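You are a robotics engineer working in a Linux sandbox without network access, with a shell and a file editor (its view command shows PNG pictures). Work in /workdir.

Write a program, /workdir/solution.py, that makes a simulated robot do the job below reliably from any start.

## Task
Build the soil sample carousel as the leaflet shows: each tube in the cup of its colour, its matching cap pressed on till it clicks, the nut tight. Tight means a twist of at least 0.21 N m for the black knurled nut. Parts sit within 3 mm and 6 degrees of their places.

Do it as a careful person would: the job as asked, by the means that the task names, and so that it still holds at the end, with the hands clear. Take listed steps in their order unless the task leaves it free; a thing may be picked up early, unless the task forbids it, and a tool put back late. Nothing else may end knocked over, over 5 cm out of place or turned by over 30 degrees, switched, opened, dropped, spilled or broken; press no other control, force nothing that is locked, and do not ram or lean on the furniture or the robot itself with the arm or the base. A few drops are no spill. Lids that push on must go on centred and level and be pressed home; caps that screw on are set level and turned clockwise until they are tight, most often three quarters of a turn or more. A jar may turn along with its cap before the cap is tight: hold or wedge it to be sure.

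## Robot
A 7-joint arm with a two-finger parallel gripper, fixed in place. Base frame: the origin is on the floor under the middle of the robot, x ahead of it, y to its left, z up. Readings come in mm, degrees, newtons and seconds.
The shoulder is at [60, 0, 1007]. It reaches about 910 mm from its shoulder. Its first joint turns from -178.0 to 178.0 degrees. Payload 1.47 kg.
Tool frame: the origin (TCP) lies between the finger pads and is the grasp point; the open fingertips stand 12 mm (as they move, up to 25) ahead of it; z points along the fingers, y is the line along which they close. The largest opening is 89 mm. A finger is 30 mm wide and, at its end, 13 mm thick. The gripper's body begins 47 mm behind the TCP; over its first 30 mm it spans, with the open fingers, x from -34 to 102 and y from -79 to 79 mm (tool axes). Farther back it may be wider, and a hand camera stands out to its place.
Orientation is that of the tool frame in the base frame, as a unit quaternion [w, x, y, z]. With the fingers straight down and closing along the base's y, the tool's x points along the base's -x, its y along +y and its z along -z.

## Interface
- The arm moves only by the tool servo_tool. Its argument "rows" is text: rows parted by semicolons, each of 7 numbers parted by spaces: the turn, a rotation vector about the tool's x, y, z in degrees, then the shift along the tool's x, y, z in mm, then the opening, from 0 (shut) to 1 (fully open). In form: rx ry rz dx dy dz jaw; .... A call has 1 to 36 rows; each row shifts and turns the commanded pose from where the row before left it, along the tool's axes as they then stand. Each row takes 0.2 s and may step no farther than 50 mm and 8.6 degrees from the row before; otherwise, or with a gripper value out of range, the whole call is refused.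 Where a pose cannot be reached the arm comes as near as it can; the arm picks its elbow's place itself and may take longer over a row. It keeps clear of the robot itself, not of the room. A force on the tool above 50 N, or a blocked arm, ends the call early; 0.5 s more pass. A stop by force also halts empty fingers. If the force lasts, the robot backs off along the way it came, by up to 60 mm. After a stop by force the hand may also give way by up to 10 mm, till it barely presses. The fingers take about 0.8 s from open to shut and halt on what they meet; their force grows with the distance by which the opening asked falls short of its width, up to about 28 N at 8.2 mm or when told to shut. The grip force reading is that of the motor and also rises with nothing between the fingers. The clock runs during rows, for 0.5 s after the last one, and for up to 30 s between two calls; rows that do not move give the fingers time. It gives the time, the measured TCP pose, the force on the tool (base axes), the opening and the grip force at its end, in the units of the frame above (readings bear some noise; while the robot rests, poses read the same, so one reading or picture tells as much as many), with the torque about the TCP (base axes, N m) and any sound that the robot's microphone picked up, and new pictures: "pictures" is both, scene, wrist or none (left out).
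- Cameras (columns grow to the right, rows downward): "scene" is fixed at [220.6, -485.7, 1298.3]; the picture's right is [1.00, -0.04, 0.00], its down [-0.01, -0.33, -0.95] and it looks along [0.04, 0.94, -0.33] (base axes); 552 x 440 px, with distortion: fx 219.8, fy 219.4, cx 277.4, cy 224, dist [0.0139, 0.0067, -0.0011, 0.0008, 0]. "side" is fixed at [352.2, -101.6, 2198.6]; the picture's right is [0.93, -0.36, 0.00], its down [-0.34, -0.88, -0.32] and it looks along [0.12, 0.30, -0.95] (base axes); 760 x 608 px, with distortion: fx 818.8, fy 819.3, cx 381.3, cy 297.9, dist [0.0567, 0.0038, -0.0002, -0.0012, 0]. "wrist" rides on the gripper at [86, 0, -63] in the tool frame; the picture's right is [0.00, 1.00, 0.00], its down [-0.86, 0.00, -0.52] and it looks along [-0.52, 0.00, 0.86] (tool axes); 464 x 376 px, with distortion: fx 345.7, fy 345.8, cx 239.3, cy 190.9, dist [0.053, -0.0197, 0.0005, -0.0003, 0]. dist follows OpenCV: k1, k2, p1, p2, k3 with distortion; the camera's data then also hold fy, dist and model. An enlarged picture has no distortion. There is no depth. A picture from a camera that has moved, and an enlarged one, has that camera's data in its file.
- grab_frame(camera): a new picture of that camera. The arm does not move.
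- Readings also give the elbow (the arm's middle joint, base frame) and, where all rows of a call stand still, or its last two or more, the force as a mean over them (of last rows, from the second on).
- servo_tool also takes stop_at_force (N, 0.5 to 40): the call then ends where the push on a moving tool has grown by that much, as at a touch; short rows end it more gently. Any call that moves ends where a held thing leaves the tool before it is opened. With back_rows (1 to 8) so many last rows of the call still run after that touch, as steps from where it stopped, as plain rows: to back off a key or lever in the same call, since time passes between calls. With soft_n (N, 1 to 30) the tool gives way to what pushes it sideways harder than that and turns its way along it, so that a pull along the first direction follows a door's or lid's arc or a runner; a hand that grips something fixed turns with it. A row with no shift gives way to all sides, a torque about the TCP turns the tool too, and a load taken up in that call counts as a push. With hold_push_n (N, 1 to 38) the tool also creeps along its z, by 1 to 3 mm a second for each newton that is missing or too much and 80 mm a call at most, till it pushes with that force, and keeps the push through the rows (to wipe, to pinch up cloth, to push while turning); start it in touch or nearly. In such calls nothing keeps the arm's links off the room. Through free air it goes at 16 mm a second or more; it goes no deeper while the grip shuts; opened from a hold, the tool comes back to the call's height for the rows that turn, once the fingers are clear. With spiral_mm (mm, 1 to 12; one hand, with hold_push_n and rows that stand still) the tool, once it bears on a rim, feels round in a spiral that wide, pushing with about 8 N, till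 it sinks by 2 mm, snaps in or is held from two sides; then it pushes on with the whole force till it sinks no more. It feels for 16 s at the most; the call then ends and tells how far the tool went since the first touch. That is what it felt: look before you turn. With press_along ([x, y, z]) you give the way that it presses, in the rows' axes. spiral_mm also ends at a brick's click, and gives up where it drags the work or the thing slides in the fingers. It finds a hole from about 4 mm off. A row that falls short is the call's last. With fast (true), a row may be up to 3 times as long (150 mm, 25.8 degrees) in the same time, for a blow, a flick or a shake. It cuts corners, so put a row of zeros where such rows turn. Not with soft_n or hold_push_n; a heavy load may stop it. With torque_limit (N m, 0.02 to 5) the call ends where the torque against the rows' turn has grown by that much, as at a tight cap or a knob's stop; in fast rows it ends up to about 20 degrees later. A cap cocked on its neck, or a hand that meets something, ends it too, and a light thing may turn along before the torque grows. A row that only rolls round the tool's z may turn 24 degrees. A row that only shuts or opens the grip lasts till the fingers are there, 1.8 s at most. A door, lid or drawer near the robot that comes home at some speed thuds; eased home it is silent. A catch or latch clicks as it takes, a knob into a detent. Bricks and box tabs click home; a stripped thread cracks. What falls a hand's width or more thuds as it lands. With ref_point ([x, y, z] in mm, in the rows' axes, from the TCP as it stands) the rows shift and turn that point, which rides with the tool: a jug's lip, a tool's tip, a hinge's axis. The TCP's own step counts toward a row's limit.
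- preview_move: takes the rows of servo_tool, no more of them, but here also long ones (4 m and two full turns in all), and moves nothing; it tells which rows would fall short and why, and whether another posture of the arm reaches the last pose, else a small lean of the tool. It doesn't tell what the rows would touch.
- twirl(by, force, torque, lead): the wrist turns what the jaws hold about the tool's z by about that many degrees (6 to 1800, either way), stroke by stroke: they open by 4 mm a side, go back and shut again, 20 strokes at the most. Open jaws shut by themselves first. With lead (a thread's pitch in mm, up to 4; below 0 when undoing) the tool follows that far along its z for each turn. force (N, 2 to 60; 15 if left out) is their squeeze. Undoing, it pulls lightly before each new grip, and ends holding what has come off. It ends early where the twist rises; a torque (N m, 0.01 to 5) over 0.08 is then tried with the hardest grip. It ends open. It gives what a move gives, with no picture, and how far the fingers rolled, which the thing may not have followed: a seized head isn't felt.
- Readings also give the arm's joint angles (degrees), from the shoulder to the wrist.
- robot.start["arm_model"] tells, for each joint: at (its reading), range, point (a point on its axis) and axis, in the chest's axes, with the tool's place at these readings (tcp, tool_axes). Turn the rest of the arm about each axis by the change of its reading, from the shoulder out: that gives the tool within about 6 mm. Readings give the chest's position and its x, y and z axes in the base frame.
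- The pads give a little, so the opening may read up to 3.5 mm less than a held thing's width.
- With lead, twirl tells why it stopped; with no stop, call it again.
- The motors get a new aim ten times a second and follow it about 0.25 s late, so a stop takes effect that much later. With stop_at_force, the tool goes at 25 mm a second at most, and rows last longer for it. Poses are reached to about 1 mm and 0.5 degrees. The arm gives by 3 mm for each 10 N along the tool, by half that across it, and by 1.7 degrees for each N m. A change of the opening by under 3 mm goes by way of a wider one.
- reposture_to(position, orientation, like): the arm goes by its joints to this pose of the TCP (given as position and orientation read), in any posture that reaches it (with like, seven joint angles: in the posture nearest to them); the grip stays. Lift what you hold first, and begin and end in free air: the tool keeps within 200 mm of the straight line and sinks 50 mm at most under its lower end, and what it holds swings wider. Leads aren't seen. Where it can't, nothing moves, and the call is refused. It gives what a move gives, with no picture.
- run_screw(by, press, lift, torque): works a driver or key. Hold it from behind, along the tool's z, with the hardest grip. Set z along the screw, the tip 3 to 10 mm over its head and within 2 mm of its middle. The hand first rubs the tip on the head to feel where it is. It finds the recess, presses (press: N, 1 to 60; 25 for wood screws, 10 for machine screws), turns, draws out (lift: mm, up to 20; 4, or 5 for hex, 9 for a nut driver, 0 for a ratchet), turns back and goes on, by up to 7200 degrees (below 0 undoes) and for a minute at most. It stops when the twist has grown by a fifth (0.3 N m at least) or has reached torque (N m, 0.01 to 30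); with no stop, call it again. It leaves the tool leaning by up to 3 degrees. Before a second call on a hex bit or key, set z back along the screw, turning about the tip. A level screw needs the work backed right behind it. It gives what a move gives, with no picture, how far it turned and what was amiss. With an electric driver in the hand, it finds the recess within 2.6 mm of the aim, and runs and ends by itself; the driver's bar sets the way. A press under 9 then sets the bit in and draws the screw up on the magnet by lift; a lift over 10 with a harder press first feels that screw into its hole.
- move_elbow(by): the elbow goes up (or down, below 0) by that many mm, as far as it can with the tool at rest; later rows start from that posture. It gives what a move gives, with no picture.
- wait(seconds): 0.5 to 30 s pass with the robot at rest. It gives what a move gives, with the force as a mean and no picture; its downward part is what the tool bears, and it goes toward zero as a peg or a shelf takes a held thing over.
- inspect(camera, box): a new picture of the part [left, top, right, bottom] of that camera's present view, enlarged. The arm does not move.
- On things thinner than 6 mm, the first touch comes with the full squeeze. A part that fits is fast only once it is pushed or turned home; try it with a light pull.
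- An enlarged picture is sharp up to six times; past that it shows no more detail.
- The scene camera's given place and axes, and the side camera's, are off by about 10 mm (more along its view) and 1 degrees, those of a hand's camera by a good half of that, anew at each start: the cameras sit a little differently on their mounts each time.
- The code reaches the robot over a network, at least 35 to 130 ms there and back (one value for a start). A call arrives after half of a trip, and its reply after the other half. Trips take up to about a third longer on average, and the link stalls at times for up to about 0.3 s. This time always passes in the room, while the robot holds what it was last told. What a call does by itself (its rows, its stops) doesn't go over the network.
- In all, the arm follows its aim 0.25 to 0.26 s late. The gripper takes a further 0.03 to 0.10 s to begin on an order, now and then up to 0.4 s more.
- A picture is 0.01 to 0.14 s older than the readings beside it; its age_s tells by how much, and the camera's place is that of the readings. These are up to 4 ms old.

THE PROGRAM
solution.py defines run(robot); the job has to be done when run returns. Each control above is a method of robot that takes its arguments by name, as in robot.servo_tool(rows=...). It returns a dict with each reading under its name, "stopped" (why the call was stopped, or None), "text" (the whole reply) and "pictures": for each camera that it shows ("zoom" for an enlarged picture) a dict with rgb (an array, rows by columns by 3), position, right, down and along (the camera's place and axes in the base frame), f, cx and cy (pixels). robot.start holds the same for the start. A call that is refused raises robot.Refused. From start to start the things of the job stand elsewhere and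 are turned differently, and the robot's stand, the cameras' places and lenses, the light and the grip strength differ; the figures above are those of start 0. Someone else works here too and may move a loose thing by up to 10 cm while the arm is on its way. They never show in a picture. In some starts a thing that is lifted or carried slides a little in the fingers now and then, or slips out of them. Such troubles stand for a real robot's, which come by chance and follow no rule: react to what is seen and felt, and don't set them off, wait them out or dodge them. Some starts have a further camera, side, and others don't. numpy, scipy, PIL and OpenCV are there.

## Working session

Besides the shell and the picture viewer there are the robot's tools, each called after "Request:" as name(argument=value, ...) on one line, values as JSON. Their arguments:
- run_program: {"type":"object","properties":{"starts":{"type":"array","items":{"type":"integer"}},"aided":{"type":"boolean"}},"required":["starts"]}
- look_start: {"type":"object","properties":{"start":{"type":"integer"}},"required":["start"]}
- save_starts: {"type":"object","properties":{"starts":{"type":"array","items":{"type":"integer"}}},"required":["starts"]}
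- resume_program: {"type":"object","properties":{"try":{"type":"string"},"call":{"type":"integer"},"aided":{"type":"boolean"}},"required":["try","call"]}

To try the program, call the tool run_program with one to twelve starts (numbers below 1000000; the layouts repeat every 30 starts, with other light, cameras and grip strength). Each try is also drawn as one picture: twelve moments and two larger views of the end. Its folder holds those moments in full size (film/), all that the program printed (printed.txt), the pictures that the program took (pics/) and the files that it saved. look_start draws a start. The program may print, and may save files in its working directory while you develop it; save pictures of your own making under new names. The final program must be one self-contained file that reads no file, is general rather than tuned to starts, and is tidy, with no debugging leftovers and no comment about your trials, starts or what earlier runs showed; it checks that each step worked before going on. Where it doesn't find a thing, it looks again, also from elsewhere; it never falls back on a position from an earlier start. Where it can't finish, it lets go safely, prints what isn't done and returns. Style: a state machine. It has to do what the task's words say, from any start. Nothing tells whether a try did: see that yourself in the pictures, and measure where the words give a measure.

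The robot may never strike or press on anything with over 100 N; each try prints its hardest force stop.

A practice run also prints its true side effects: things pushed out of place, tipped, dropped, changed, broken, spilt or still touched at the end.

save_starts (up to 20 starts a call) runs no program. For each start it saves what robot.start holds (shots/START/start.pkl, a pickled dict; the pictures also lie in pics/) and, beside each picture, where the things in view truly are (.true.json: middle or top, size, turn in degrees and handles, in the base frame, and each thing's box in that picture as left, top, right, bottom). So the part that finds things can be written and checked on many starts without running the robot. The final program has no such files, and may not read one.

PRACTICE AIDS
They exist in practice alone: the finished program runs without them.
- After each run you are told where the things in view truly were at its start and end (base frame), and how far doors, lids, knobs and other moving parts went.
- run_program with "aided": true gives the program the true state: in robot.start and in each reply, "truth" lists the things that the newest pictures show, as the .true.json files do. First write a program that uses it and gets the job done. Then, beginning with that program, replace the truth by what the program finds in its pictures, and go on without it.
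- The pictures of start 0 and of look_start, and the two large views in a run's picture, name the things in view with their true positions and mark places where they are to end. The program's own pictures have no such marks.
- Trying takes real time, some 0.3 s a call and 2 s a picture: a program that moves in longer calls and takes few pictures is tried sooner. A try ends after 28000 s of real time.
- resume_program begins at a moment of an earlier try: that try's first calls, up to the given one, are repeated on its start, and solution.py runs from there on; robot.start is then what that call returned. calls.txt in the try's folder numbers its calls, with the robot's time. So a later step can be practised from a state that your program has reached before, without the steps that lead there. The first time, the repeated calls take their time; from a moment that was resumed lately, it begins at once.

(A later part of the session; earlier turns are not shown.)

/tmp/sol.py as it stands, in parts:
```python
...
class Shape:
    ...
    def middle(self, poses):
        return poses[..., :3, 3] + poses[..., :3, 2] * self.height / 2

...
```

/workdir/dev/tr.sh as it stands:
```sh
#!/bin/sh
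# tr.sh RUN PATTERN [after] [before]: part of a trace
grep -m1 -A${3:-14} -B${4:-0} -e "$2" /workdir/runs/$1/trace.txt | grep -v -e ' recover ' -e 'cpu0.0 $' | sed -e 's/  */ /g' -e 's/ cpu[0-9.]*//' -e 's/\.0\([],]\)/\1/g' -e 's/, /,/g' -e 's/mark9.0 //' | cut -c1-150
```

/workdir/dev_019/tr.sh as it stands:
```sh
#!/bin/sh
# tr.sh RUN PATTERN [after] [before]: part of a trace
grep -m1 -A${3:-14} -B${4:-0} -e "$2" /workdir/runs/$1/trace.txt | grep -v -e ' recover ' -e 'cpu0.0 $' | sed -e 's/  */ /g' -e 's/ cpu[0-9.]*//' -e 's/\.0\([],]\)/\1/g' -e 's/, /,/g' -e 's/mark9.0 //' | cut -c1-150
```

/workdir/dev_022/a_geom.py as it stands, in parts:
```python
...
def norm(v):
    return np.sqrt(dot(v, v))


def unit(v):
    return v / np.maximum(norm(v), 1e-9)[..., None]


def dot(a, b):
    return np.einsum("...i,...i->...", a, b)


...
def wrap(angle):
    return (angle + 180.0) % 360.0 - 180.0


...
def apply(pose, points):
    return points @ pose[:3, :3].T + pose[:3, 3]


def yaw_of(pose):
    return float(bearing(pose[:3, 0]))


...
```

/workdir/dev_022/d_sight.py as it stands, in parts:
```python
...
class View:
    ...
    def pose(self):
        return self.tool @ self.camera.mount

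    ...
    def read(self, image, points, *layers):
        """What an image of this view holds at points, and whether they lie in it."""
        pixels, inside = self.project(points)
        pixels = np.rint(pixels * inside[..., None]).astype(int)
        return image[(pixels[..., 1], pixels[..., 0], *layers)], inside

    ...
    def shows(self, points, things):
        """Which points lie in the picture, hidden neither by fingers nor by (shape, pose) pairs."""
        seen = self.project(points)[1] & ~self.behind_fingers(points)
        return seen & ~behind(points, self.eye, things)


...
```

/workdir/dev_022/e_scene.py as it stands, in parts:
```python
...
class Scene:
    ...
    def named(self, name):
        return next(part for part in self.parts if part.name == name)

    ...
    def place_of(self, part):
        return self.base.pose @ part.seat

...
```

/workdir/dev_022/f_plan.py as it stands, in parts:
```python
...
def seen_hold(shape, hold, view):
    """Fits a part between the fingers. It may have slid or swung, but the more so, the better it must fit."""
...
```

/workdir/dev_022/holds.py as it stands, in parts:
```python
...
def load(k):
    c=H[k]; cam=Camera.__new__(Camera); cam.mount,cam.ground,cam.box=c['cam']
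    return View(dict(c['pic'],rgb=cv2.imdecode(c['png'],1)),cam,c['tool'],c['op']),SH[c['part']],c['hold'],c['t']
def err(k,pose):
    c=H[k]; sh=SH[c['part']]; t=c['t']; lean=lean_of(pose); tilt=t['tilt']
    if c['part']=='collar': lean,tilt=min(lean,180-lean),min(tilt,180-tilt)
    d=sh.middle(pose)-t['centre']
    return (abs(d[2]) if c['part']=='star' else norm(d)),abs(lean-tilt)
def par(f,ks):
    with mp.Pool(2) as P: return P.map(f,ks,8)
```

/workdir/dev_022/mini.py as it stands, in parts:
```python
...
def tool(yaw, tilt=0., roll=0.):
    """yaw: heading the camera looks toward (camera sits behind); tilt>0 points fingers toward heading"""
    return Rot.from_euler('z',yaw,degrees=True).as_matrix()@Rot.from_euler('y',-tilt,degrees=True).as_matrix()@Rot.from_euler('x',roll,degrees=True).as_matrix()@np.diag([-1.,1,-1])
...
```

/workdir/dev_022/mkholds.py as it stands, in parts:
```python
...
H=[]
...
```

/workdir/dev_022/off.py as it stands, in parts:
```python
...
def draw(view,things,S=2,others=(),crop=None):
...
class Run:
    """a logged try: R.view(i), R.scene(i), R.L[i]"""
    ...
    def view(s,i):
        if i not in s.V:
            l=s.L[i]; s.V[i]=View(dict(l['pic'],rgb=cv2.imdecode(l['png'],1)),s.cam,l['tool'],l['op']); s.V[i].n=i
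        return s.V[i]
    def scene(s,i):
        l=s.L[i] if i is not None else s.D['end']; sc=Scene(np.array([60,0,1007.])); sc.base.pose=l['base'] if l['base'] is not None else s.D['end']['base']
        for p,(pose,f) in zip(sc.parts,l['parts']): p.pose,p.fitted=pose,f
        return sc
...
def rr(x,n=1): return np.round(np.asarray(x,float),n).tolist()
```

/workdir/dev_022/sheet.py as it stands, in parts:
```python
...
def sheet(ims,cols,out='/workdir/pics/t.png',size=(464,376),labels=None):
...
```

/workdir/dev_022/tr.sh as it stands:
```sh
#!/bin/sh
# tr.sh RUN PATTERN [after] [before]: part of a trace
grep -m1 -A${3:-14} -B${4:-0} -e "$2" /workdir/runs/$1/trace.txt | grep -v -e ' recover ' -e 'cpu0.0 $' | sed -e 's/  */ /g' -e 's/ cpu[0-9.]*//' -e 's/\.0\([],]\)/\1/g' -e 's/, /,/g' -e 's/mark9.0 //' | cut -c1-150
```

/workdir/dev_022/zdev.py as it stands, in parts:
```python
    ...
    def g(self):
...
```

```bash
cd /workdir/dev && export OMP_NUM_THREADS=1 OPENBLAS_NUM_THREADS=1 && cat sheet.py && python3 - <<'E'
from off import *
ims=[];lab=[]
R=Run('022_start136'); v=R.view(71); sc=R.scene(71); p=sc.named('purple tube')
ims.append(draw(v,[(p.shape,p.pose)],S=3,crop=2.5)); lab.append('136 purple')
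print(R.cam.ground)
pts=apply(p.pose,p.shape.dabs[:,:3]); vis=v.shows(pts,[(p.shape,p.pose)])&(dot(unit(v.eye-pts),p.shape.dabs[:,3:6]@p.pose[:3,:3].T)>0.15)
rel=np.float32(cv2.GaussianBlur(v.rgb,(0,0),0.7)/v.camera.ground); hsv=cv2.cvtColor(rel,cv2.COLOR_RGB2HSV)
print(np.c_[p.shape.dabs[vis][:,[2,7]],v.read(hsv,pts[vis])[0],v.read(v.rgb,pts[vis])[0]].round(2))
ims.append(v.rgb); lab.append('')
R=Run('022_start139'); v=R.view(53); sc=R.scene(53); p=sc.named('cup plate'); pose=sc.place_of(p)
ims.append(draw(v,[(p.shape,pose)],S=2,crop=1.2)); lab.append('139 cup')
print(R.cam.ground)
pts=apply(pose,p.shape.dabs[:,:3]); vis=v.shows(pts,[(p.shape,pose)])
rel=np.float32(cv2.GaussianBlur(v.rgb,(0,0),0.7)/v.camera.ground); hsv=cv2.cvtColor(rel,cv2.COLOR_RGB2HSV)
print(np.c_[p.shape.dabs[vis][:,[6,7]],v.read(hsv,pts[vis])[0],v.read(v.colours,pts[vis],p.shape.dabs[vis][:,6].astype(int))[0]].round(2))
R=Run('022_start132')
for i in (61,62,68):
    v=R.view(i); sc=R.scene(i); p=sc.named('green tube'); ims.append(draw(v,[(p.shape,v.tool@R.L[i+1]['hold'] if i==61 else v.tool@R.L[i]['hold'])],S=2)); lab.append('132 v%d'%i)
sheet(ims,3,size=(460,380),labels=lab)
E
```

```text
import pickle,numpy as np,cv2,sys
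def sheet(ims,cols,out='/workdir/pics/t.png',size=(464,376),labels=None):
    o=[]
    for i,im in enumerate(ims):
        s=min(size[0]/im.shape[1],size[1]/im.shape[0]); im=cv2.resize(im,None,fx=s,fy=s,interpolation=cv2.INTER_AREA if s<1 else cv2.INTER_CUBIC)
        c=np.zeros((size[1],size[0],3),np.uint8); im=im[:size[1],:size[0]]; c[:im.shape[0],:im.shape[1]]=im
        if labels: cv2.putText(c,str(labels[i]),(3,13),0,.45,(255,255,0),1)
        o.append(c)
    while len(o)%cols: o.append(np.zeros_like(o[0]))
    cv2.imwrite(out,np.vstack([np.hstack(o[i:i+cols]) for i in range(0,len(o),cols)])[...,::-1])
[119.22222222 112.59025788 101.11113561]
[[1.6000e+01 1.0000e+00 3.0515e+02 4.8000e-01 6.3000e-01 7.5000e+01
  3.7000e+01 6.1000e+01]
 [1.6000e+01 1.0000e+00 3.0717e+02 5.2000e-01 6.5000e-01 7.9000e+01
  3.5000e+01 6.3000e+01]
 [1.6000e+01 1.0000e+00 2.9227e+02 5.2000e-01 5.9000e-01 6.5000e+01
  3.1000e+01 5.9000e+01]
 [2.4000e+01 1.0000e+00 3.0515e+02 4.8000e-01 6.3000e-01 7.5000e+01
  3.7000e+01 6.2000e+01]
 [2.4000e+01 1.0000e+00 3.0843e+02 5.3000e-01 6.6000e-01 7.9000e+01
  3.5000e+01 6.2000e+01]
 [2.4000e+01 1.0000e+00 2.9223e+02 5.3000e-01 6.0000e-01 6.7000e+01
  3.2000e+01 6.1000e+01]
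 [3.2000e+01 1.0000e+00 3.5678e+02 3.5000e-01 7.3000e-01 8.8000e+01
  5.4000e+01 4.9000e+01]
 [3.2000e+01 1.0000e+00 3.3938e+02 4.6000e-01 7.2000e-01 8.4000e+01
  4.2000e+01 5.0000e+01]
 [3.2000e+01 1.0000e+00 3.0238e+02 4.4000e-01 5.5000e-01 6.4000e+01
  3.3000e+01 5.4000e+01]
 [5.2000e+01 1.0000e+00 3.0337e+02 5.0000e-01 6.2000e-01 7.4000e+01
  3.5000e+01 6.1000e+01]
 [5.2000e+01 1.0000e+00 3.0556e+02 5.5000e-01 6.5000e-01 7.6000e+01
  3.2000e+01 6.1000e+01]
 [5.2000e+01 1.0000e+00 2.9407e+02 5.4000e-01 5.9000e-01 6.7000e+01
  3.1000e+01 6.1000e+01]
 [6.0000e+01 1.0000e+00 3.3755e+02 3.8000e-01 6.9000e-01 8.1000e+01
  4.7000e+01 5.2000e+01]
 [6.0000e+01 1.0000e+00 3.3049e+02 5.0000e-01 6.9000e-01 8.0000e+01
  3.8000e+01 5.2000e+01]
 [6.0000e+01 1.0000e+00 2.9775e+02 4.8000e-01 5.6000e-01 6.6000e+01
  3.2000e+01 5.8000e+01]
 [6.0000e+00 0.0000e+00 3.5153e+02 3.2000e-01 6.3000e-01 7.7000e+01
  5.0000e+01 4.7000e+01]
 [6.0000e+00 0.0000e+00 1.4510e+01 4.7000e-01 8.0000e-01 9.7000e+01
  6.0000e+01 4.3000e+01]
 [6.0000e+00 0.0000e+00 1.0900e+00 2.1000e-01 5.3000e-01 6.4000e+01
  4.8000e+01 4.2000e+01]
 [4.1000e+01 0.0000e+00 6.9900e+00 3.5000e-01 7.5000e-01 9.0000e+01
  5.9000e+01 4.8000e+01]
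 [4.1000e+01 0.0000e+00 2.5430e+01 6.2000e-01 8.6000e-01 1.0200e+02
  6.2000e+01 3.3000e+01]
 [4.1000e+01 0.0000e+00 2.2440e+01 2.9000e-01 5.9000e-01 6.9000e+01
  5.3000e+01 4.1000e+01]
 [4.4000e+01 0.0000e+00 3.2934e+02 4.0000e-01 6.6000e-01 7.8000e+01
  4.3000e+01 5.4000e+01]
 [4.4000e+01 0.0000e+00 1.4330e+01 4.9000e-01 8.4000e-01 1.0200e+02
  6.1000e+01 4.3000e+01]
 [4.4000e+01 0.0000e+00 1.5800e+01 2.8000e-01 6.0000e-01 7.1000e+01
  5.3000e+01 4.2000e+01]
 [7.0000e+01 0.0000e+00 2.2020e+01 4.2000e-01 7.9000e-01 9.5000e+01
  6.5000e+01 4.6000e+01]
 [7.0000e+01 0.0000e+00 2.5510e+01 6.5000e-01 8.8000e-01 1.0500e+02
  6.2000e+01 3.1000e+01]
 [7.0000e+01 0.0000e+00 2.4350e+01 3.0000e-01 6.0000e-01 7.0000e+01
  5.4000e+01 4.2000e+01]]
[111.40588235 108.67711599 100.80991736]
[[3.0000e+00 1.0000e+00 4.0050e+01 1.9000e-01 1.0400e+00 3.0000e+01]
 [3.0000e+00 1.0000e+00 2.2293e+02 5.0000e-02 1.0800e+00 0.0000e+00]
 [3.0000e+00 1.0000e+00 2.3146e+02 4.0000e-02 1.0200e+00 0.0000e+00]
 [3.0000e+00 1.0000e+00 3.7730e+01 1.9000e-01 6.6000e-01 0.0000e+00]
 [3.0000e+00 1.0000e+00 4.6910e+01 7.1000e-01 1.2800e+00 1.1300e+02]
 [3.0000e+00 1.0000e+00 2.2524e+02 5.0000e-02 7.8000e-01 0.0000e+00]
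 [3.0000e+00 1.0000e+00 2.6926e+02 3.0000e-02 4.6000e-01 0.0000e+00]
 [3.0000e+00 1.0000e+00 4.5140e+01 7.1000e-01 9.6000e-01 1.1300e+02]
 [3.0000e+00 0.0000e+00 2.5520e+02 3.0000e-02 1.1300e+00 0.0000e+00]
 [4.0000e+00 1.0000e+00 2.1113e+02 7.0000e-02 7.9000e-01 0.0000e+00]
 [4.0000e+00 1.0000e+00 1.3999e+02 5.3000e-01 9.5000e-01 1.1200e+02]
 [4.0000e+00 1.0000e+00 2.3051e+02 5.0000e-02 1.1100e+00 0.0000e+00]
 [4.0000e+00 1.0000e+00 2.3839e+02 5.0000e-02 1.2300e+00 0.0000e+00]
 [4.0000e+00 1.0000e+00 2.2543e+02 6.0000e-02 1.1300e+00 0.0000e+00]
 [4.0000e+00 1.0000e+00 1.4227e+02 3.0000e-01 9.9000e-01 6.4000e+01]
 [4.0000e+00 1.0000e+00 1.4566e+02 1.1000e-01 6.3000e-01 2.3000e+01]
 [4.0000e+00 1.0000e+00 2.2530e+02 5.0000e-02 8.5000e-01 0.0000e+00]
 [4.0000e+00 0.0000e+00 2.2293e+02 5.0000e-02 1.0800e+00 0.0000e+00]
 [5.0000e+00 1.0000e+00 2.2430e+02 9.0000e-02 1.1900e+00 1.2000e+01]
 [5.0000e+00 1.0000e+00 2.2964e+02 9.0000e-02 1.1800e+00 1.2000e+01]
 [5.0000e+00 1.0000e+00 2.2282e+02 6.8000e-01 9.4000e-01 9.8000e+01]
 [5.0000e+00 1.0000e+00 2.2602e+02 4.2000e-01 1.1100e+00 6.0000e+01]
 [5.0000e+00 1.0000e+00 2.4143e+02 6.0000e-02 1.1000e+00 0.0000e+00]
 [5.0000e+00 1.0000e+00 2.4774e+02 4.0000e-02 1.2400e+00 0.0000e+00]
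 [5.0000e+00 1.0000e+00 2.3513e+02 6.0000e-02 9.7000e-01 8.0000e+00]
 [5.0000e+00 1.0000e+00 2.2410e+02 6.0000e-01 1.1700e+00 8.7000e+01]
 [5.0000e+00 0.0000e+00 2.2834e+02 8.0000e-02 1.2400e+00 1.1000e+01]
 [6.0000e+00 1.0000e+00 2.6853e+02 4.6000e-01 6.2000e-01 9.7000e+01]
 [6.0000e+00 1.0000e+00 4.7420e+01 3.0000e-02 5.7000e-01 0.0000e+00]
 [6.0000e+00 1.0000e+00 2.2816e+02 6.0000e-02 8.1000e-01 0.0000e+00]
 [6.0000e+00 1.0000e+00 3.0581e+02 2.0000e-02 8.3000e-01 0.0000e+00]
 [6.0000e+00 1.0000e+00 3.3009e+02 3.0000e-02 9.9000e-01 0.0000e+00]
 [6.0000e+00 1.0000e+00 2.5947e+02 4.0000e-02 1.2100e+00 8.0000e+00]
 [6.0000e+00 1.0000e+00 2.4304e+02 6.0000e-02 1.3800e+00 0.0000e+00]
 [6.0000e+00 1.0000e+00 2.4010e+02 6.0000e-02 1.1600e+00 0.0000e+00]
 [6.0000e+00 0.0000e+00 3.2077e+02 3.0000e-02 9.3000e-01 0.0000e+00]
 [0.0000e+00 1.0000e+00 2.4217e+02 6.0000e-02 1.0700e+00 0.0000e+00]
 [0.0000e+00 1.0000e+00 3.5032e+02 2.0000e-01 6.6000e-01 3.1000e+01]
 [0.0000e+00 1.0000e+00 3.5924e+02 6.4000e-01 1.0100e+00 1.0200e+02]
 [0.0000e+00 1.0000e+00 2.7094e+02 6.0000e-02 9.7000e-01 0.0000e+00]
 [0.0000e+00 1.0000e+00 2.5534e+02 6.0000e-02 9.2000e-01 0.0000e+00]
 [0.0000e+00 1.0000e+00 6.3000e-01 5.3000e-01 4.7000e-01 8.5000e+01]
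 [0.0000e+00 1.0000e+00 3.5898e+02 4.2000e-01 1.3000e+00 6.7000e+01]
 [0.0000e+00 1.0000e+00 2.5897e+02 5.0000e-02 1.1600e+00 0.0000e+00]
 [0.0000e+00 0.0000e+00 2.5996e+02 5.0000e-02 1.1400e+00 0.0000e+00]]
```

View /workdir/pics/t.png

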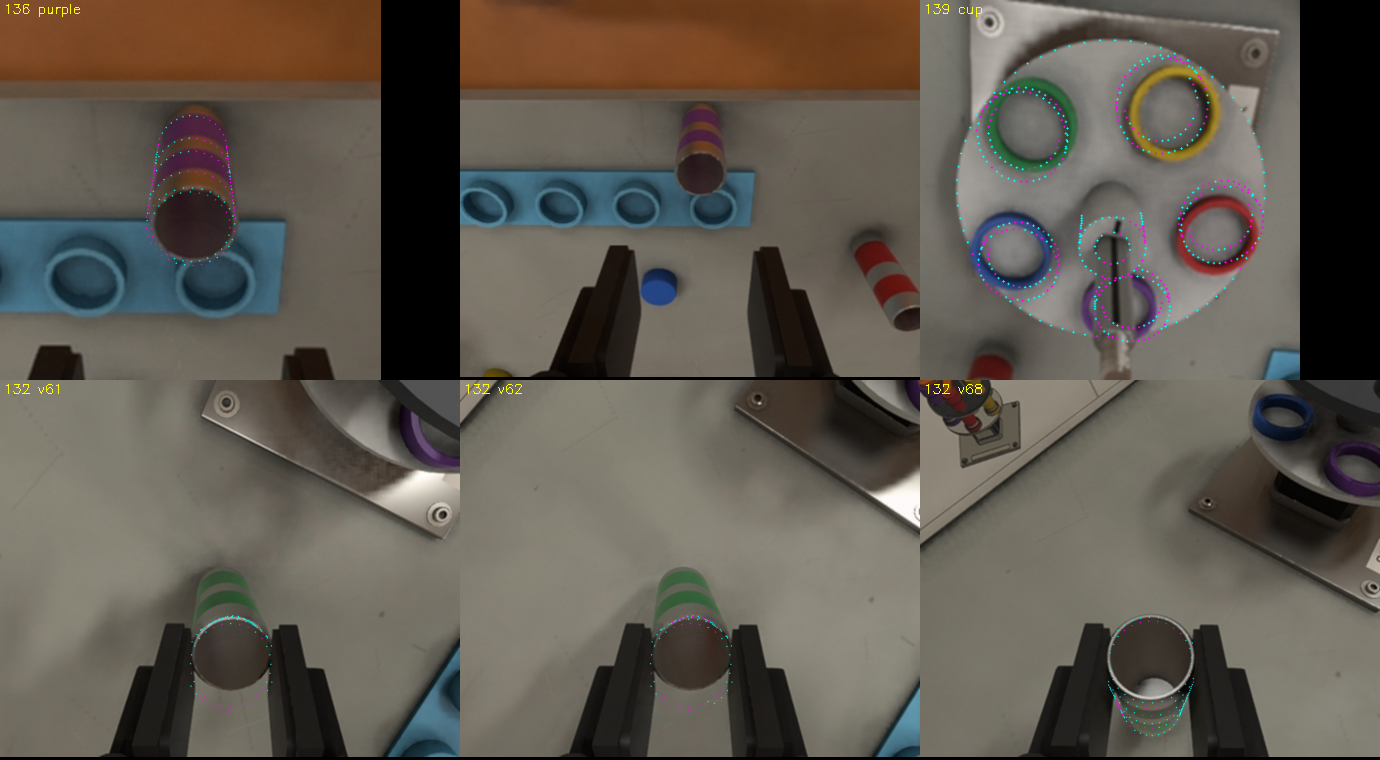

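```bash
cd /workdir/dev && export OMP_NUM_THREADS=1 OPENBLAS_NUM_THREADS=1 && cat mkholds.py holds.py thold.py; ls -la /tmp/*.pkl | head -5; python3 - <<'E'
from off import *
R=Run('022_start139')
for i in range(52,62): t=R.L[i]['truth'].get('cup plate'); print(i,R.L[i]['state'],t and (t['centre'],t['yaw'],t['tilt']))
print(yaw_of(R.D['end']['base']))
import glob
for d in sorted(glob.glob('/workdir/runs/02[12]_*')):
    R=Run(d); b=yaw_of(R.D['end']['base']); o=[]
    for n in ('cup plate','guide plate','star'):
        y=[round(wrap(l['truth'][n]['yaw']-b)) for l in R.L if n in l['truth'] and l['state']!='survey' and l['base'] is not None and norm(np.array(l['truth'][n]['centre'][:2])-l['base'][:2,3])<6 and not l['holding']]
        o.append((y[0],y[-1]) if y else None)
    print(d[-12:],round(b,1),o)
E
```

```text
from off import *
import os
H=[]
for d in sorted(glob.glob('/workdir/runs/0[0-9][0-9]_*')):
    n=os.path.basename(d)
    if n<'016' or not os.path.exists(d+'/log.pkl'): continue
    R=Run(n); last=None
    for i,l in enumerate(R.L):
        if l['state'] in('align','set_down') and l['holding'] and l['png'] is not None and l['truth'].get(l['part']):
            first=R.L[i-1]['state']=='approach'
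            if first: H.append(dict(run=n,i=i,part=l['part'],t=l['truth'][l['part']],pic=l['pic'],png=l['png'],tool=l['tool'],op=l['op'],hold=l['hold'],cam=(R.cam.mount,R.cam.ground,R.cam.box)))
pickle.dump(H,open('/tmp/holds.pkl','wb')); print(len(H))
from off import *
import multiprocessing as mp
H=pickle.load(open('/tmp/holds.pkl','rb')); SH={p.name:p.shape for p in make_parts()}
def load(k):
    c=H[k]; cam=Camera.__new__(Camera); cam.mount,cam.ground,cam.box=c['cam']
    return View(dict(c['pic'],rgb=cv2.imdecode(c['png'],1)),cam,c['tool'],c['op']),SH[c['part']],c['hold'],c['t']
def err(k,pose):
    c=H[k]; sh=SH[c['part']]; t=c['t']; lean=lean_of(pose); tilt=t['tilt']
    if c['part']=='collar': lean,tilt=min(lean,180-lean),min(tilt,180-tilt)
    d=sh.middle(pose)-t['centre']
    return (abs(d[2]) if c['part']=='star' else norm(d)),abs(lean-tilt)
def par(f,ks):
    with mp.Pool(2) as P: return P.map(f,ks,8)
from holds import *
def one(k):
    view,shape,hold,t=load(k); s=seen_hold(shape,hold,view); return (s.good,s.edges,s.count,s.colour,*err(k,s.pose),*err(k,view.tool@hold))
r=par(one,range(len(H)))
for k,x in enumerate(r):
    if not x[0] or x[4]>1.9 or x[5]>3: print(k,H[k]['run'],H[k]['i'],H[k]['part'],'good%d e%.2f n%d c%.2f d%.1f a%.0f (prior d%.1f a%.0f)'%x)
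print(np.percentile([x[4] for x in r],[50,90,99]))
-rw-r--r-- 1 agent agent      2228 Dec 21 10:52 /tmp/base.pkl
-rw-r--r-- 1 agent agent       494 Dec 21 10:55 /tmp/cal0.pkl
-rw-r--r-- 1 agent agent       494 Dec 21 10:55 /tmp/cal1.pkl
-rw-r--r-- 1 agent agent       494 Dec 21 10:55 /tmp/cal11.pkl
-rw-r--r-- 1 agent agent       494 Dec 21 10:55 /tmp/cal12.pkl
52 align ([467.0, 438.0, 960.0], -49.0, 0)
53 check ([467.0, 438.0, 823.0], -52.0, 0)
54 check ([467.0, 438.0, 823.0], -52.0, 0)
55 check ([467.0, 438.0, 823.0], -52.0, 0)
56 search ([467.0, 438.0, 823.0], -52.0, 0)
57 search ([467.0, 438.0, 823.0], -52.0, 0)
58 search ([467.0, 438.0, 823.0], -52.0, 0)
59 search ([467.0, 438.0, 823.0], -52.0, 0)
60 approach ([467.0, 438.0, 823.0], -52.0, 0)
61 set_down ([656.0, 53.0, 792.0], -89.0, 0)
-45.052830995402545
021_start120 -45.2 [(1, -1), (0, -1), (0, 0)]
021_start121 -45.0 [(0, -1), (0, -1), (0, 0)]
021_start122 -45.1 [(2, 0), (0, 0), (0, 0)]
021_start123 -45.0 [(-2, 0), (0, 0), (0, 0)]
021_start124 -45.1 [(0, 0), (0, -1), (0, 0)]
021_start125 -45.0 [(0, -1), (0, -2), None]
021_start126 -45.0 [(1, 0), (0, 0), (0, 0)]
021_start127 -44.9 [(0, -1), (0, 0), (0, 0)]
021_start128 -45.0 [(-2, 0), (1, 0), (0, 0)]
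021_start129 -45.1 [(-1, 0), (0, 1), (0, 0)]
021_start131 -90.0 [(-3, -1), (0, 0), (0, 0)]
021_start133 -90.1 [(-2, 0), (2, 0), (0, 0)]
022_start130 -45.2 [(-2, -2), (0, -2), (0, 0)]
022_start132 -44.9 [(2, 0), (0, 0), (0, 0)]
022_start134 -44.9 [(3, 0), (-1, 0), (0, 0)]
022_start135 -44.9 [(0, -1), (0, -1), (0, 0)]
022_start136 -90.0 [(-1, 0), (0, -1), (-1, -1)]
022_start137 -90.1 [(-1, 0), (0, 0), (0, 0)]
022_start138 -45.0 [(-1, -1), (0, -1), (0, 0)]
022_start139 -45.1 [(-7, -1), (0, -1), (0, 0)]
022_start152 -45.0 [(1, 0), (0, -1), (0, 0)]
022_start155 -44.9 [(-2, 1), (0, 1), (0, 0)]
022_start156 -44.9 [(2, 1), (0, 1), (0, 0)]
022_start158 -45.0 [(-2, 0), (0, 1), (0, 0)]
```

```bash
cd /workdir/dev && export OMP_NUM_THREADS=1 OPENBLAS_NUM_THREADS=1 && sh tr.sh 022_start139 'choose    cup plate' 60 0 | grep -v SWING; python3 - <<'E'
from off import *
R=Run('022_start139')
for i in range(40,84):
    l=R.L[i]; t=l['truth'].get('cup plate'); g=l['truth'].get('guide plate'); p=l['parts'][1][0]
    print(i,l['state'],l['part'],t and (t['centre'],t['yaw']),g and g['yaw'],'belief',p is not None and round(yaw_of(p),1))
E
```

```text
 318 c230 v49 choose cup plate pick [318,705,792,250,-10] m10.7 spot [344,636] slant 0 h300
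 sight e0.94 c0.99 n529 moved [-0.2,0.2,0] lean 0 err [-0.2,-0.2,0] -0
 328 c236 v49 approach cup plate 
 337 c240 v50 grasp cup plate op 23.5 f28
 hold ok=True e0.97 c0.99 d[0.01,-0.14,-0.12] rot[-0,-0.1,0] err [0.5,-0.5,-0.8] tilt 0
 349 c249 v50 set_down cup plate 
 349 c249 v51 choose cup plate pick [344,636,792,0,0] m11.4 
 sight e0.92 c0.99 n528 moved [0.5,-0.2,-0] lean 0 err [0.4,-0.1,0] 0
 354 c254 v51 approach cup plate 
 362 c258 v52 grasp cup plate op 23.4 f27
 378 c266 v52 carry cup plate 
 hold ok=True e0.65 c0.74 d[0.13,-0.04,0.21] rot[-0,0.1,-0.1] err [-0.3,-0.1,-0.6] tilt 0
 382 c269 v52 align cup plate 
 388 c270 v53 insert cup plate left -0.9 heard 
 fitted cup plate e0.59 c0.42 n492 off [0.2,0,0.2]
 fitted cup plate e0.56 c0.46 n1469 off [0.3,0.1,0.1]
 401 c284 v53 check cup plate !! Trouble('the cup plate does not sit in its place')
 FIND cup plate ([467,439,823],0) truth ([467,438,823],0)
 425 c307 v56 search cup plate 
 425 c307 v60 choose cup plate pick [473,428,850,300,-42] m8.9 spot [656,52] slant 0 h260
 sight e0.93 c0.99 n347 moved [0.1,-0.1,-0.1] lean 0 err [0.1,0.4,-0.3] -0
 442 c313 v60 approach cup plate 
 450 c317 v61 grasp cup plate op 23.6 f28
 hold ok=True e0.67 c0.69 d[0.06,-0.01,0.09] rot[-0.1,-0.4,0.1] err [0.1,-0.3,-0.2] tilt 0
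 473 c328 v61 set_down cup plate 
 473 c328 v62 choose cup plate pick [656,52,792,60,0] m13.0 
 sight e0.96 c0.99 n534 moved [0.3,0.2,-0] lean 0 err [0.2,0.3,0] 0
 485 c337 v62 approach cup plate 
 494 c341 v63 grasp cup plate op 24.0 f28
 510 c348 v63 carry cup plate 
 hold ok=True e0.94 c0.99 d[-0.26,-0.07,0.16] rot[-0,-0.2,-0.1] err [0.3,0.8,-0.6] tilt 0
 513 c351 v63 align cup plate 
 PRESS at left 37.8 7 ['spiral_mm'] went [0.1,-0.3,-41.4]: 
 538 c353 v64 insert cup plate left -3.6 heard 
 fitted cup plate e0.94 c0.99 n499 off [0.5,0.4,-0.2]
 543 c358 v64 check cup plate off [0.5,0.4,-0.2] yaw 0.4 lean 0.0
 543 c358 v65 choose guide plate pick [637,357,787,80,0] m12.7 
 sight e0.93 c0.98 n430 mark3.6 moved [0.6,0.7,0] lean 0 err [0,0.4,0] 0
 550 c364 v65 approach guide plate 
 559 c368 v66 grasp guide plate op 23.8 f28
 569 c373 v66 carry guide plate 
 hold ok=True e0.95 c0.90 d[0.36,-0.15,-0.07] rot[-0,-0.1,-0.1] err [0.3,0.1,-0.1] tilt 0
 571 c376 v66 align guide plate 
 577 c377 v67 insert guide plate left 0.1 heard 
 fitted guide plate e0.94 c0.98 n409 off [0,0.7,0.2]
 581 c382 v67 check guide plate off [0,0.7,0.2] yaw -0.2 lean 0.0
 581 c382 v68 choose yellow tube pick [600,180,817,70,0] m12.9 
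 sight e0.95 c0.98 n175 moved [0.6,1,-0] lean 0 err [0.5,0.1,0.5] 0
 588 c388 v68 approach yellow tube 
 596 c392 v69 grasp yellow tube op 25.3 f28
 604 c395 v69 carry yellow tube 
 hold ok=True e0.91 c0.99 d[-0.62,-0.06,3.74] rot[-0,-0.5,0.2] err [0.2,-0.5,-1.1] tilt 2
 fitted guide plate e0.91 c0.97 n194 off [-0.1,0.4,-0]
 607 c398 v69 align yellow tube 
 612 c400 v70 insert yellow tube left -0.6 heard 
40 approach yellow tube ([319.0, 707.0, 762.0], 124.0) -46.0 belief 123.5
41 set_down yellow tube ([319.0, 707.0, 762.0], 124.0) -46.0 belief 123.5
42 approach red tube ([319.0, 707.0, 762.0], 124.0) -46.0 belief 123.5
43 set_down red tube ([319.0, 707.0, 762.0], 124.0) -46.0 belief 123.5
44 approach green cap ([319.0, 707.0, 762.0], 124.0) -46.0 belief 123.5
45 set_down green cap ([319.0, 707.0, 762.0], 124.0) -46.0 belief 123.5
46 approach collar ([319.0, 707.0, 762.0], 124.0) -46.0 belief 123.5
47 align collar ([319.0, 707.0, 762.0], 124.0) -46.0 belief 123.5
48 check collar ([319.0, 707.0, 762.0], 124.0) -46.0 belief 123.5
49 approach cup plate ([319.0, 707.0, 762.0], 124.0) -46.0 belief 123.5
50 set_down cup plate ([343.0, 635.0, 793.0], 173.0) -46.0 belief 123.6
51 approach cup plate ([344.0, 636.0, 762.0], 173.0) -46.0 belief 173.5
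52 align cup plate ([467.0, 438.0, 960.0], -49.0) -46.0 belief 173.2
53 check cup plate ([467.0, 438.0, 823.0], -52.0) -46.0 belief False
54 check cup plate ([467.0, 438.0, 823.0], -52.0) -46.0 belief False
55 check cup plate ([467.0, 438.0, 823.0], -52.0) -46.0 belief False
56 search cup plate ([467.0, 438.0, 823.0], -52.0) -46.0 belief False
57 search cup plate ([467.0, 438.0, 823.0], -52.0) -46.0 belief False
58 search cup plate ([467.0, 438.0, 823.0], -52.0) -46.0 belief False
59 search cup plate ([467.0, 438.0, 823.0], -52.0) -46.0 belief False
60 approach cup plate ([467.0, 438.0, 823.0], -52.0) -46.0 belief -52.3
61 set_down cup plate ([656.0, 53.0, 792.0], -89.0) -46.0 belief -52.3
62 approach cup plate ([656.0, 52.0, 762.0], -89.0) -46.0 belief -92.5
63 align cup plate ([467.0, 437.0, 961.0], -45.0) -46.0 belief -89.0
64 check cup plate ([467.0, 438.0, 823.0], -45.0) -46.0 belief False
65 approach guide plate ([467.0, 438.0, 823.0], -45.0) -46.0 belief -44.7
66 align guide plate ([467.0, 438.0, 823.0], -45.0) -45.0 belief -44.7
67 check guide plate ([467.0, 438.0, 823.0], -45.0) -45.0 belief -44.7
68 approach yellow tube ([467.0, 438.0, 823.0], -45.0) -45.0 belief -44.7
69 align yellow tube ([467.0, 438.0, 823.0], -45.0) -45.0 belief -44.7
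70 check yellow tube ([467.0, 439.0, 823.0], -45.0) -46.0 belief -44.7
71 approach green tube ([467.0, 439.0, 823.0], -45.0) -46.0 belief -44.7
72 set_down green tube ([467.0, 439.0, 823.0], -45.0) -46.0 belief -44.7
73 approach green tube ([467.0, 439.0, 823.0], -45.0) -46.0 belief -44.7
74 align green tube ([467.0, 439.0, 823.0], -45.0) -46.0 belief -44.7
75 check green tube ([467.0, 439.0, 823.0], -45.0) -46.0 belief -44.7
76 approach blue tube ([467.0, 439.0, 823.0], -45.0) -46.0 belief -44.7
77 align blue tube ([467.0, 439.0, 823.0], -45.0) -46.0 belief -44.7
78 check blue tube ([467.0, 439.0, 823.0], -45.0) -46.0 belief -44.7
79 approach purple tube ([467.0, 439.0, 823.0], -45.0) -46.0 belief -44.7
80 align purple tube ([467.0, 439.0, 823.0], -45.0) -46.0 belief -44.7
81 check purple tube ([467.0, 439.0, 823.0], -46.0) -46.0 belief -44.7
82 approach red tube ([467.0, 439.0, 823.0], -46.0) -46.0 belief -44.7
83 align red tube ([467.0, 439.0, 823.0], -46.0) -46.0 belief -44.7
```

```bash
cd /workdir/dev && export OMP_NUM_THREADS=1 OPENBLAS_NUM_THREADS=1 && python3 mkholds.py && cat > thold.py <<'E'
from holds import *
def one(k):
    view,shape,hold,t=load(k); s=seen_hold(shape,hold,view); y=abs(wrap((yaw_of(s.pose)-t['yaw'])*shape.symmetry))/shape.symmetry if shape.symmetry else 0
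    return (s.good,s.edges,s.count,s.colour,*err(k,s.pose),y,*err(k,view.tool@hold))
r=par(one,range(len(H)))
for k,x in enumerate(r):
    if not x[0] or x[4]>1.9 or x[5]>3 or x[6]>1.3: print(k,H[k]['run'],H[k]['i'],H[k]['part'],'good%d e%.2f n%d c%.2f d%.1f a%.0f y%.1f (prior d%.1f a%.0f)'%x)
print(np.percentile([x[4] for x in r],[50,90,99]))
E
time python3 thold.py
```

```text
1273
28 016_start13 102 green tube good0 e0.85 n130 c0.20 d1.3 a162 y0.0 (prior d7.0 a169)
30 016_start13 109 green tube good1 e0.96 n134 c0.76 d2.2 a0 y0.0 (prior d2.8 a0)
281 017_start34 132 nut good0 e0.83 n83 c0.41 d0.9 a0 y0.0 (prior d1.1 a0)
333 018_start31 59 green tube good0 e0.99 n122 c0.19 d0.4 a0 y0.0 (prior d0.5 a0)
338 018_start34 47 nut good1 e0.90 n77 c0.98 d2.4 a0 y0.0 (prior d0.4 a0)
346 018_start34 64 nut good0 e0.76 n84 c0.44 d0.7 a0 y0.0 (prior d0.9 a0)
363 018_start40 64 nut good1 e0.89 n83 c0.44 d1.0 a4 y0.0 (prior d1.0 a0)
370 018_start43 56 nut good1 e0.77 n102 c0.97 d2.6 a0 y0.0 (prior d2.8 a0)
380 018_start45 85 nut good1 e0.88 n75 c0.77 d2.8 a0 y0.0 (prior d0.7 a0)
381 018_start45 88 nut good1 e0.71 n97 c0.88 d0.9 a5 y0.0 (prior d0.6 a5)
387 018_start45 101 green tube good0 e0.19 n21 c1.00 d120.6 a86 y0.0 (prior d120.6 a86)
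390 018_start45 110 nut good1 e0.91 n86 c0.44 d0.9 a3 y0.0 (prior d0.6 a0)
404 019_start60 54 cup plate good1 e0.58 n385 c0.79 d1.2 a0 y4.3 (prior d1.2 a0)
413 019_start60 81 blue cap good1 e0.96 n49 c0.98 d2.1 a0 y0.0 (prior d1.9 a0)
646 020_start63 47 nut good1 e0.86 n80 c0.68 d2.7 a0 y0.0 (prior d1.2 a0)
649 020_start63 54 cup plate good1 e0.65 n374 c0.71 d0.5 a0 y4.9 (prior d0.5 a0)
728 020_start74 116 nut good1 e0.85 n89 c0.97 d5.1 a0 y0.0 (prior d1.6 a0)
1011 021_start131 75 blue tube good1 e0.94 n129 c0.91 d2.2 a0 y0.0 (prior d2.2 a0)
1021 021_start133 41 yellow tube good1 e0.97 n120 c0.96 d1.9 a1 y0.0 (prior d2.2 a1)
1059 022_start132 61 green tube good1 e0.74 n90 c1.00 d15.0 a14 y0.0 (prior d19.7 a4)
1060 022_start132 68 green tube good1 e0.97 n92 c1.00 d8.1 a8 y0.0 (prior d2.0 a1)
1094 022_start135 47 purple cap good1 e1.00 n50 c0.92 d2.3 a0 y0.0 (prior d2.0 a0)
1112 022_start136 41 blue tube good0 e0.97 n122 c0.18 d1.7 a1 y0.0 (prior d1.6 a1)
1175 022_start139 52 cup plate good1 e0.65 n385 c0.74 d0.7 a0 y4.2 (prior d0.6 a0)
1176 022_start139 61 cup plate good1 e0.67 n318 c0.69 d0.4 a0 y3.7 (prior d0.4 a0)
1188 022_start139 95 purple cap good1 e1.00 n47 c0.92 d1.2 a3 y0.0 (prior d1.2 a0)
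[0.64151249 1.11675199 1.91040537]
real	3m23.203s
user	5m13.315s
sys	0m28.375s
```

```bash
cd /workdir/dev && export OMP_NUM_THREADS=1 OPENBLAS_NUM_THREADS=1 && cat > t.py <<'E'
from holds import *
import sol
for k in (1059,1060,728,380):
    view,shape,hold,t=load(k); J=sol.judge; out=[]
    def j2(*a):
        s=J(*a); out.append((s.edges,s.count,s.colour,s.dabs,*err(k,s.pose))); return s
    sol.judge=j2; seen_hold(shape,hold,view); sol.judge=J
    print(k,H[k]['part'],rr(apply(np.linalg.inv(view.tool),np.array(t['centre']))-shape.middle(hold)),t['tilt'])
    for i,o in enumerate(out):
        if o[0]>0.55 or i==0: print('  %d e%.2f n%d c%.2f dabs%d d%.1f a%.0f'%(i,*o))
E
python3 t.py
```

```text
1059 green tube [2.0, -2.6, 19.4] 4
  0 e0.42 n131 c0.11 dabs15 d19.6 a4
  9 e0.55 n143 c0.28 dabs13 d11.6 a4
  16 e0.77 n61 c1.00 dabs0 d17.3 a26
  17 e0.71 n84 c1.00 dabs0 d14.8 a15
  18 e0.74 n90 c1.00 dabs0 d15.0 a14
  19 e0.57 n54 c1.00 dabs0 d14.8 a17
  20 e0.79 n78 c1.00 dabs0 d17.9 a27
1060 green tube [-0.8, -0.1, 1.8] 1
  0 e0.75 n150 c1.00 dabs0 d1.9 a1
  1 e0.80 n153 c1.00 dabs0 d7.1 a1
  2 e0.75 n151 c1.00 dabs0 d5.6 a1
  3 e0.77 n150 c1.00 dabs0 d3.3 a1
  4 e0.75 n150 c1.00 dabs0 d1.8 a1
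  5 e0.74 n151 c1.00 dabs0 d1.0 a1
  6 e0.68 n151 c1.00 dabs0 d2.8 a1
  7 e0.68 n151 c1.00 dabs0 d4.6 a1
  8 e0.66 n151 c1.00 dabs0 d6.4 a1
  9 e0.60 n151 c1.00 dabs0 d8.5 a1
  10 e0.60 n151 c1.00 dabs0 d10.7 a1
  11 e0.62 n151 c1.00 dabs0 d12.7 a1
  12 e0.62 n152 c1.00 dabs0 d14.8 a1
  13 e0.64 n154 c1.00 dabs0 d16.8 a1
  14 e0.61 n154 c1.00 dabs0 d18.8 a1
  15 e0.81 n149 c1.00 dabs0 d2.5 a0
  16 e0.90 n140 c1.00 dabs0 d7.3 a7
  17 e0.77 n144 c1.00 dabs0 d5.7 a4
  18 e0.95 n80 c1.00 dabs0 d16.6 a23
  19 e0.86 n69 c1.00 dabs0 d14.0 a22
  20 e0.97 n92 c1.00 dabs0 d8.1 a8
728 nut [0.4, -0.8, -1.4] 98
  0 e0.77 n88 c0.88 dabs11 d1.7 a0
  1 e0.56 n86 c0.97 dabs11 d5.1 a0
  2 e0.64 n86 c0.97 dabs11 d3.2 a0
  3 e0.80 n86 c0.97 dabs11 d0.9 a0
  4 e0.80 n87 c0.97 dabs11 d1.1 a0
  5 e0.85 n88 c0.97 dabs11 d2.9 a0
  6 e0.85 n89 c0.97 dabs11 d5.1 a0
  7 e0.76 n90 c0.97 dabs11 d7.2 a0
  8 e0.71 n90 c0.97 dabs11 d9.1 a0
  9 e0.62 n92 c0.97 dabs11 d10.7 a0
  10 e0.57 n92 c0.97 dabs11 d13.0 a0
  11 e0.68 n93 c0.59 dabs11 d15.2 a0
  12 e0.68 n95 c0.61 dabs11 d16.9 a0
  13 e0.61 n99 c0.38 dabs11 d19.2 a0
  14 e0.59 n99 c0.42 dabs11 d21.1 a0
  15 e0.91 n87 c0.97 dabs11 d0.8 a3
  16 e0.66 n97 c0.81 dabs11 d2.5 a26
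  17 e0.71 n97 c0.87 dabs11 d2.7 a27
  18 e0.60 n94 c0.71 dabs11 d4.9 a26
  19 e0.64 n96 c0.91 dabs11 d3.4 a26
  20 e0.65 n101 c0.91 dabs11 d9.1 a28
380 nut [-0.6, 0.3, 0.0] 82
  0 e0.80 n75 c0.83 dabs13 d0.7 a0
  2 e0.84 n75 c0.63 dabs13 d4.4 a0
  3 e0.88 n75 c0.77 dabs13 d2.8 a0
  4 e0.80 n75 c0.81 dabs13 d1.0 a0
  5 e0.81 n75 c0.84 dabs14 d1.9 a0
  6 e0.80 n75 c0.84 dabs14 d3.4 a0
  7 e0.77 n75 c0.84 dabs14 d4.9 a0
  8 e0.73 n78 c0.91 dabs14 d7.1 a0
  15 e0.89 n75 c0.79 dabs13 d1.9 a1
  16 e0.86 n73 c0.79 dabs13 d1.4 a1
  17 e0.88 n74 c0.80 dabs13 d1.6 a1
  18 e0.86 n74 c0.80 dabs13 d1.6 a1
  19 e0.85 n74 c0.78 dabs13 d1.5 a1
  20 e0.89 n74 c0.80 dabs13 d1.9 a1
```

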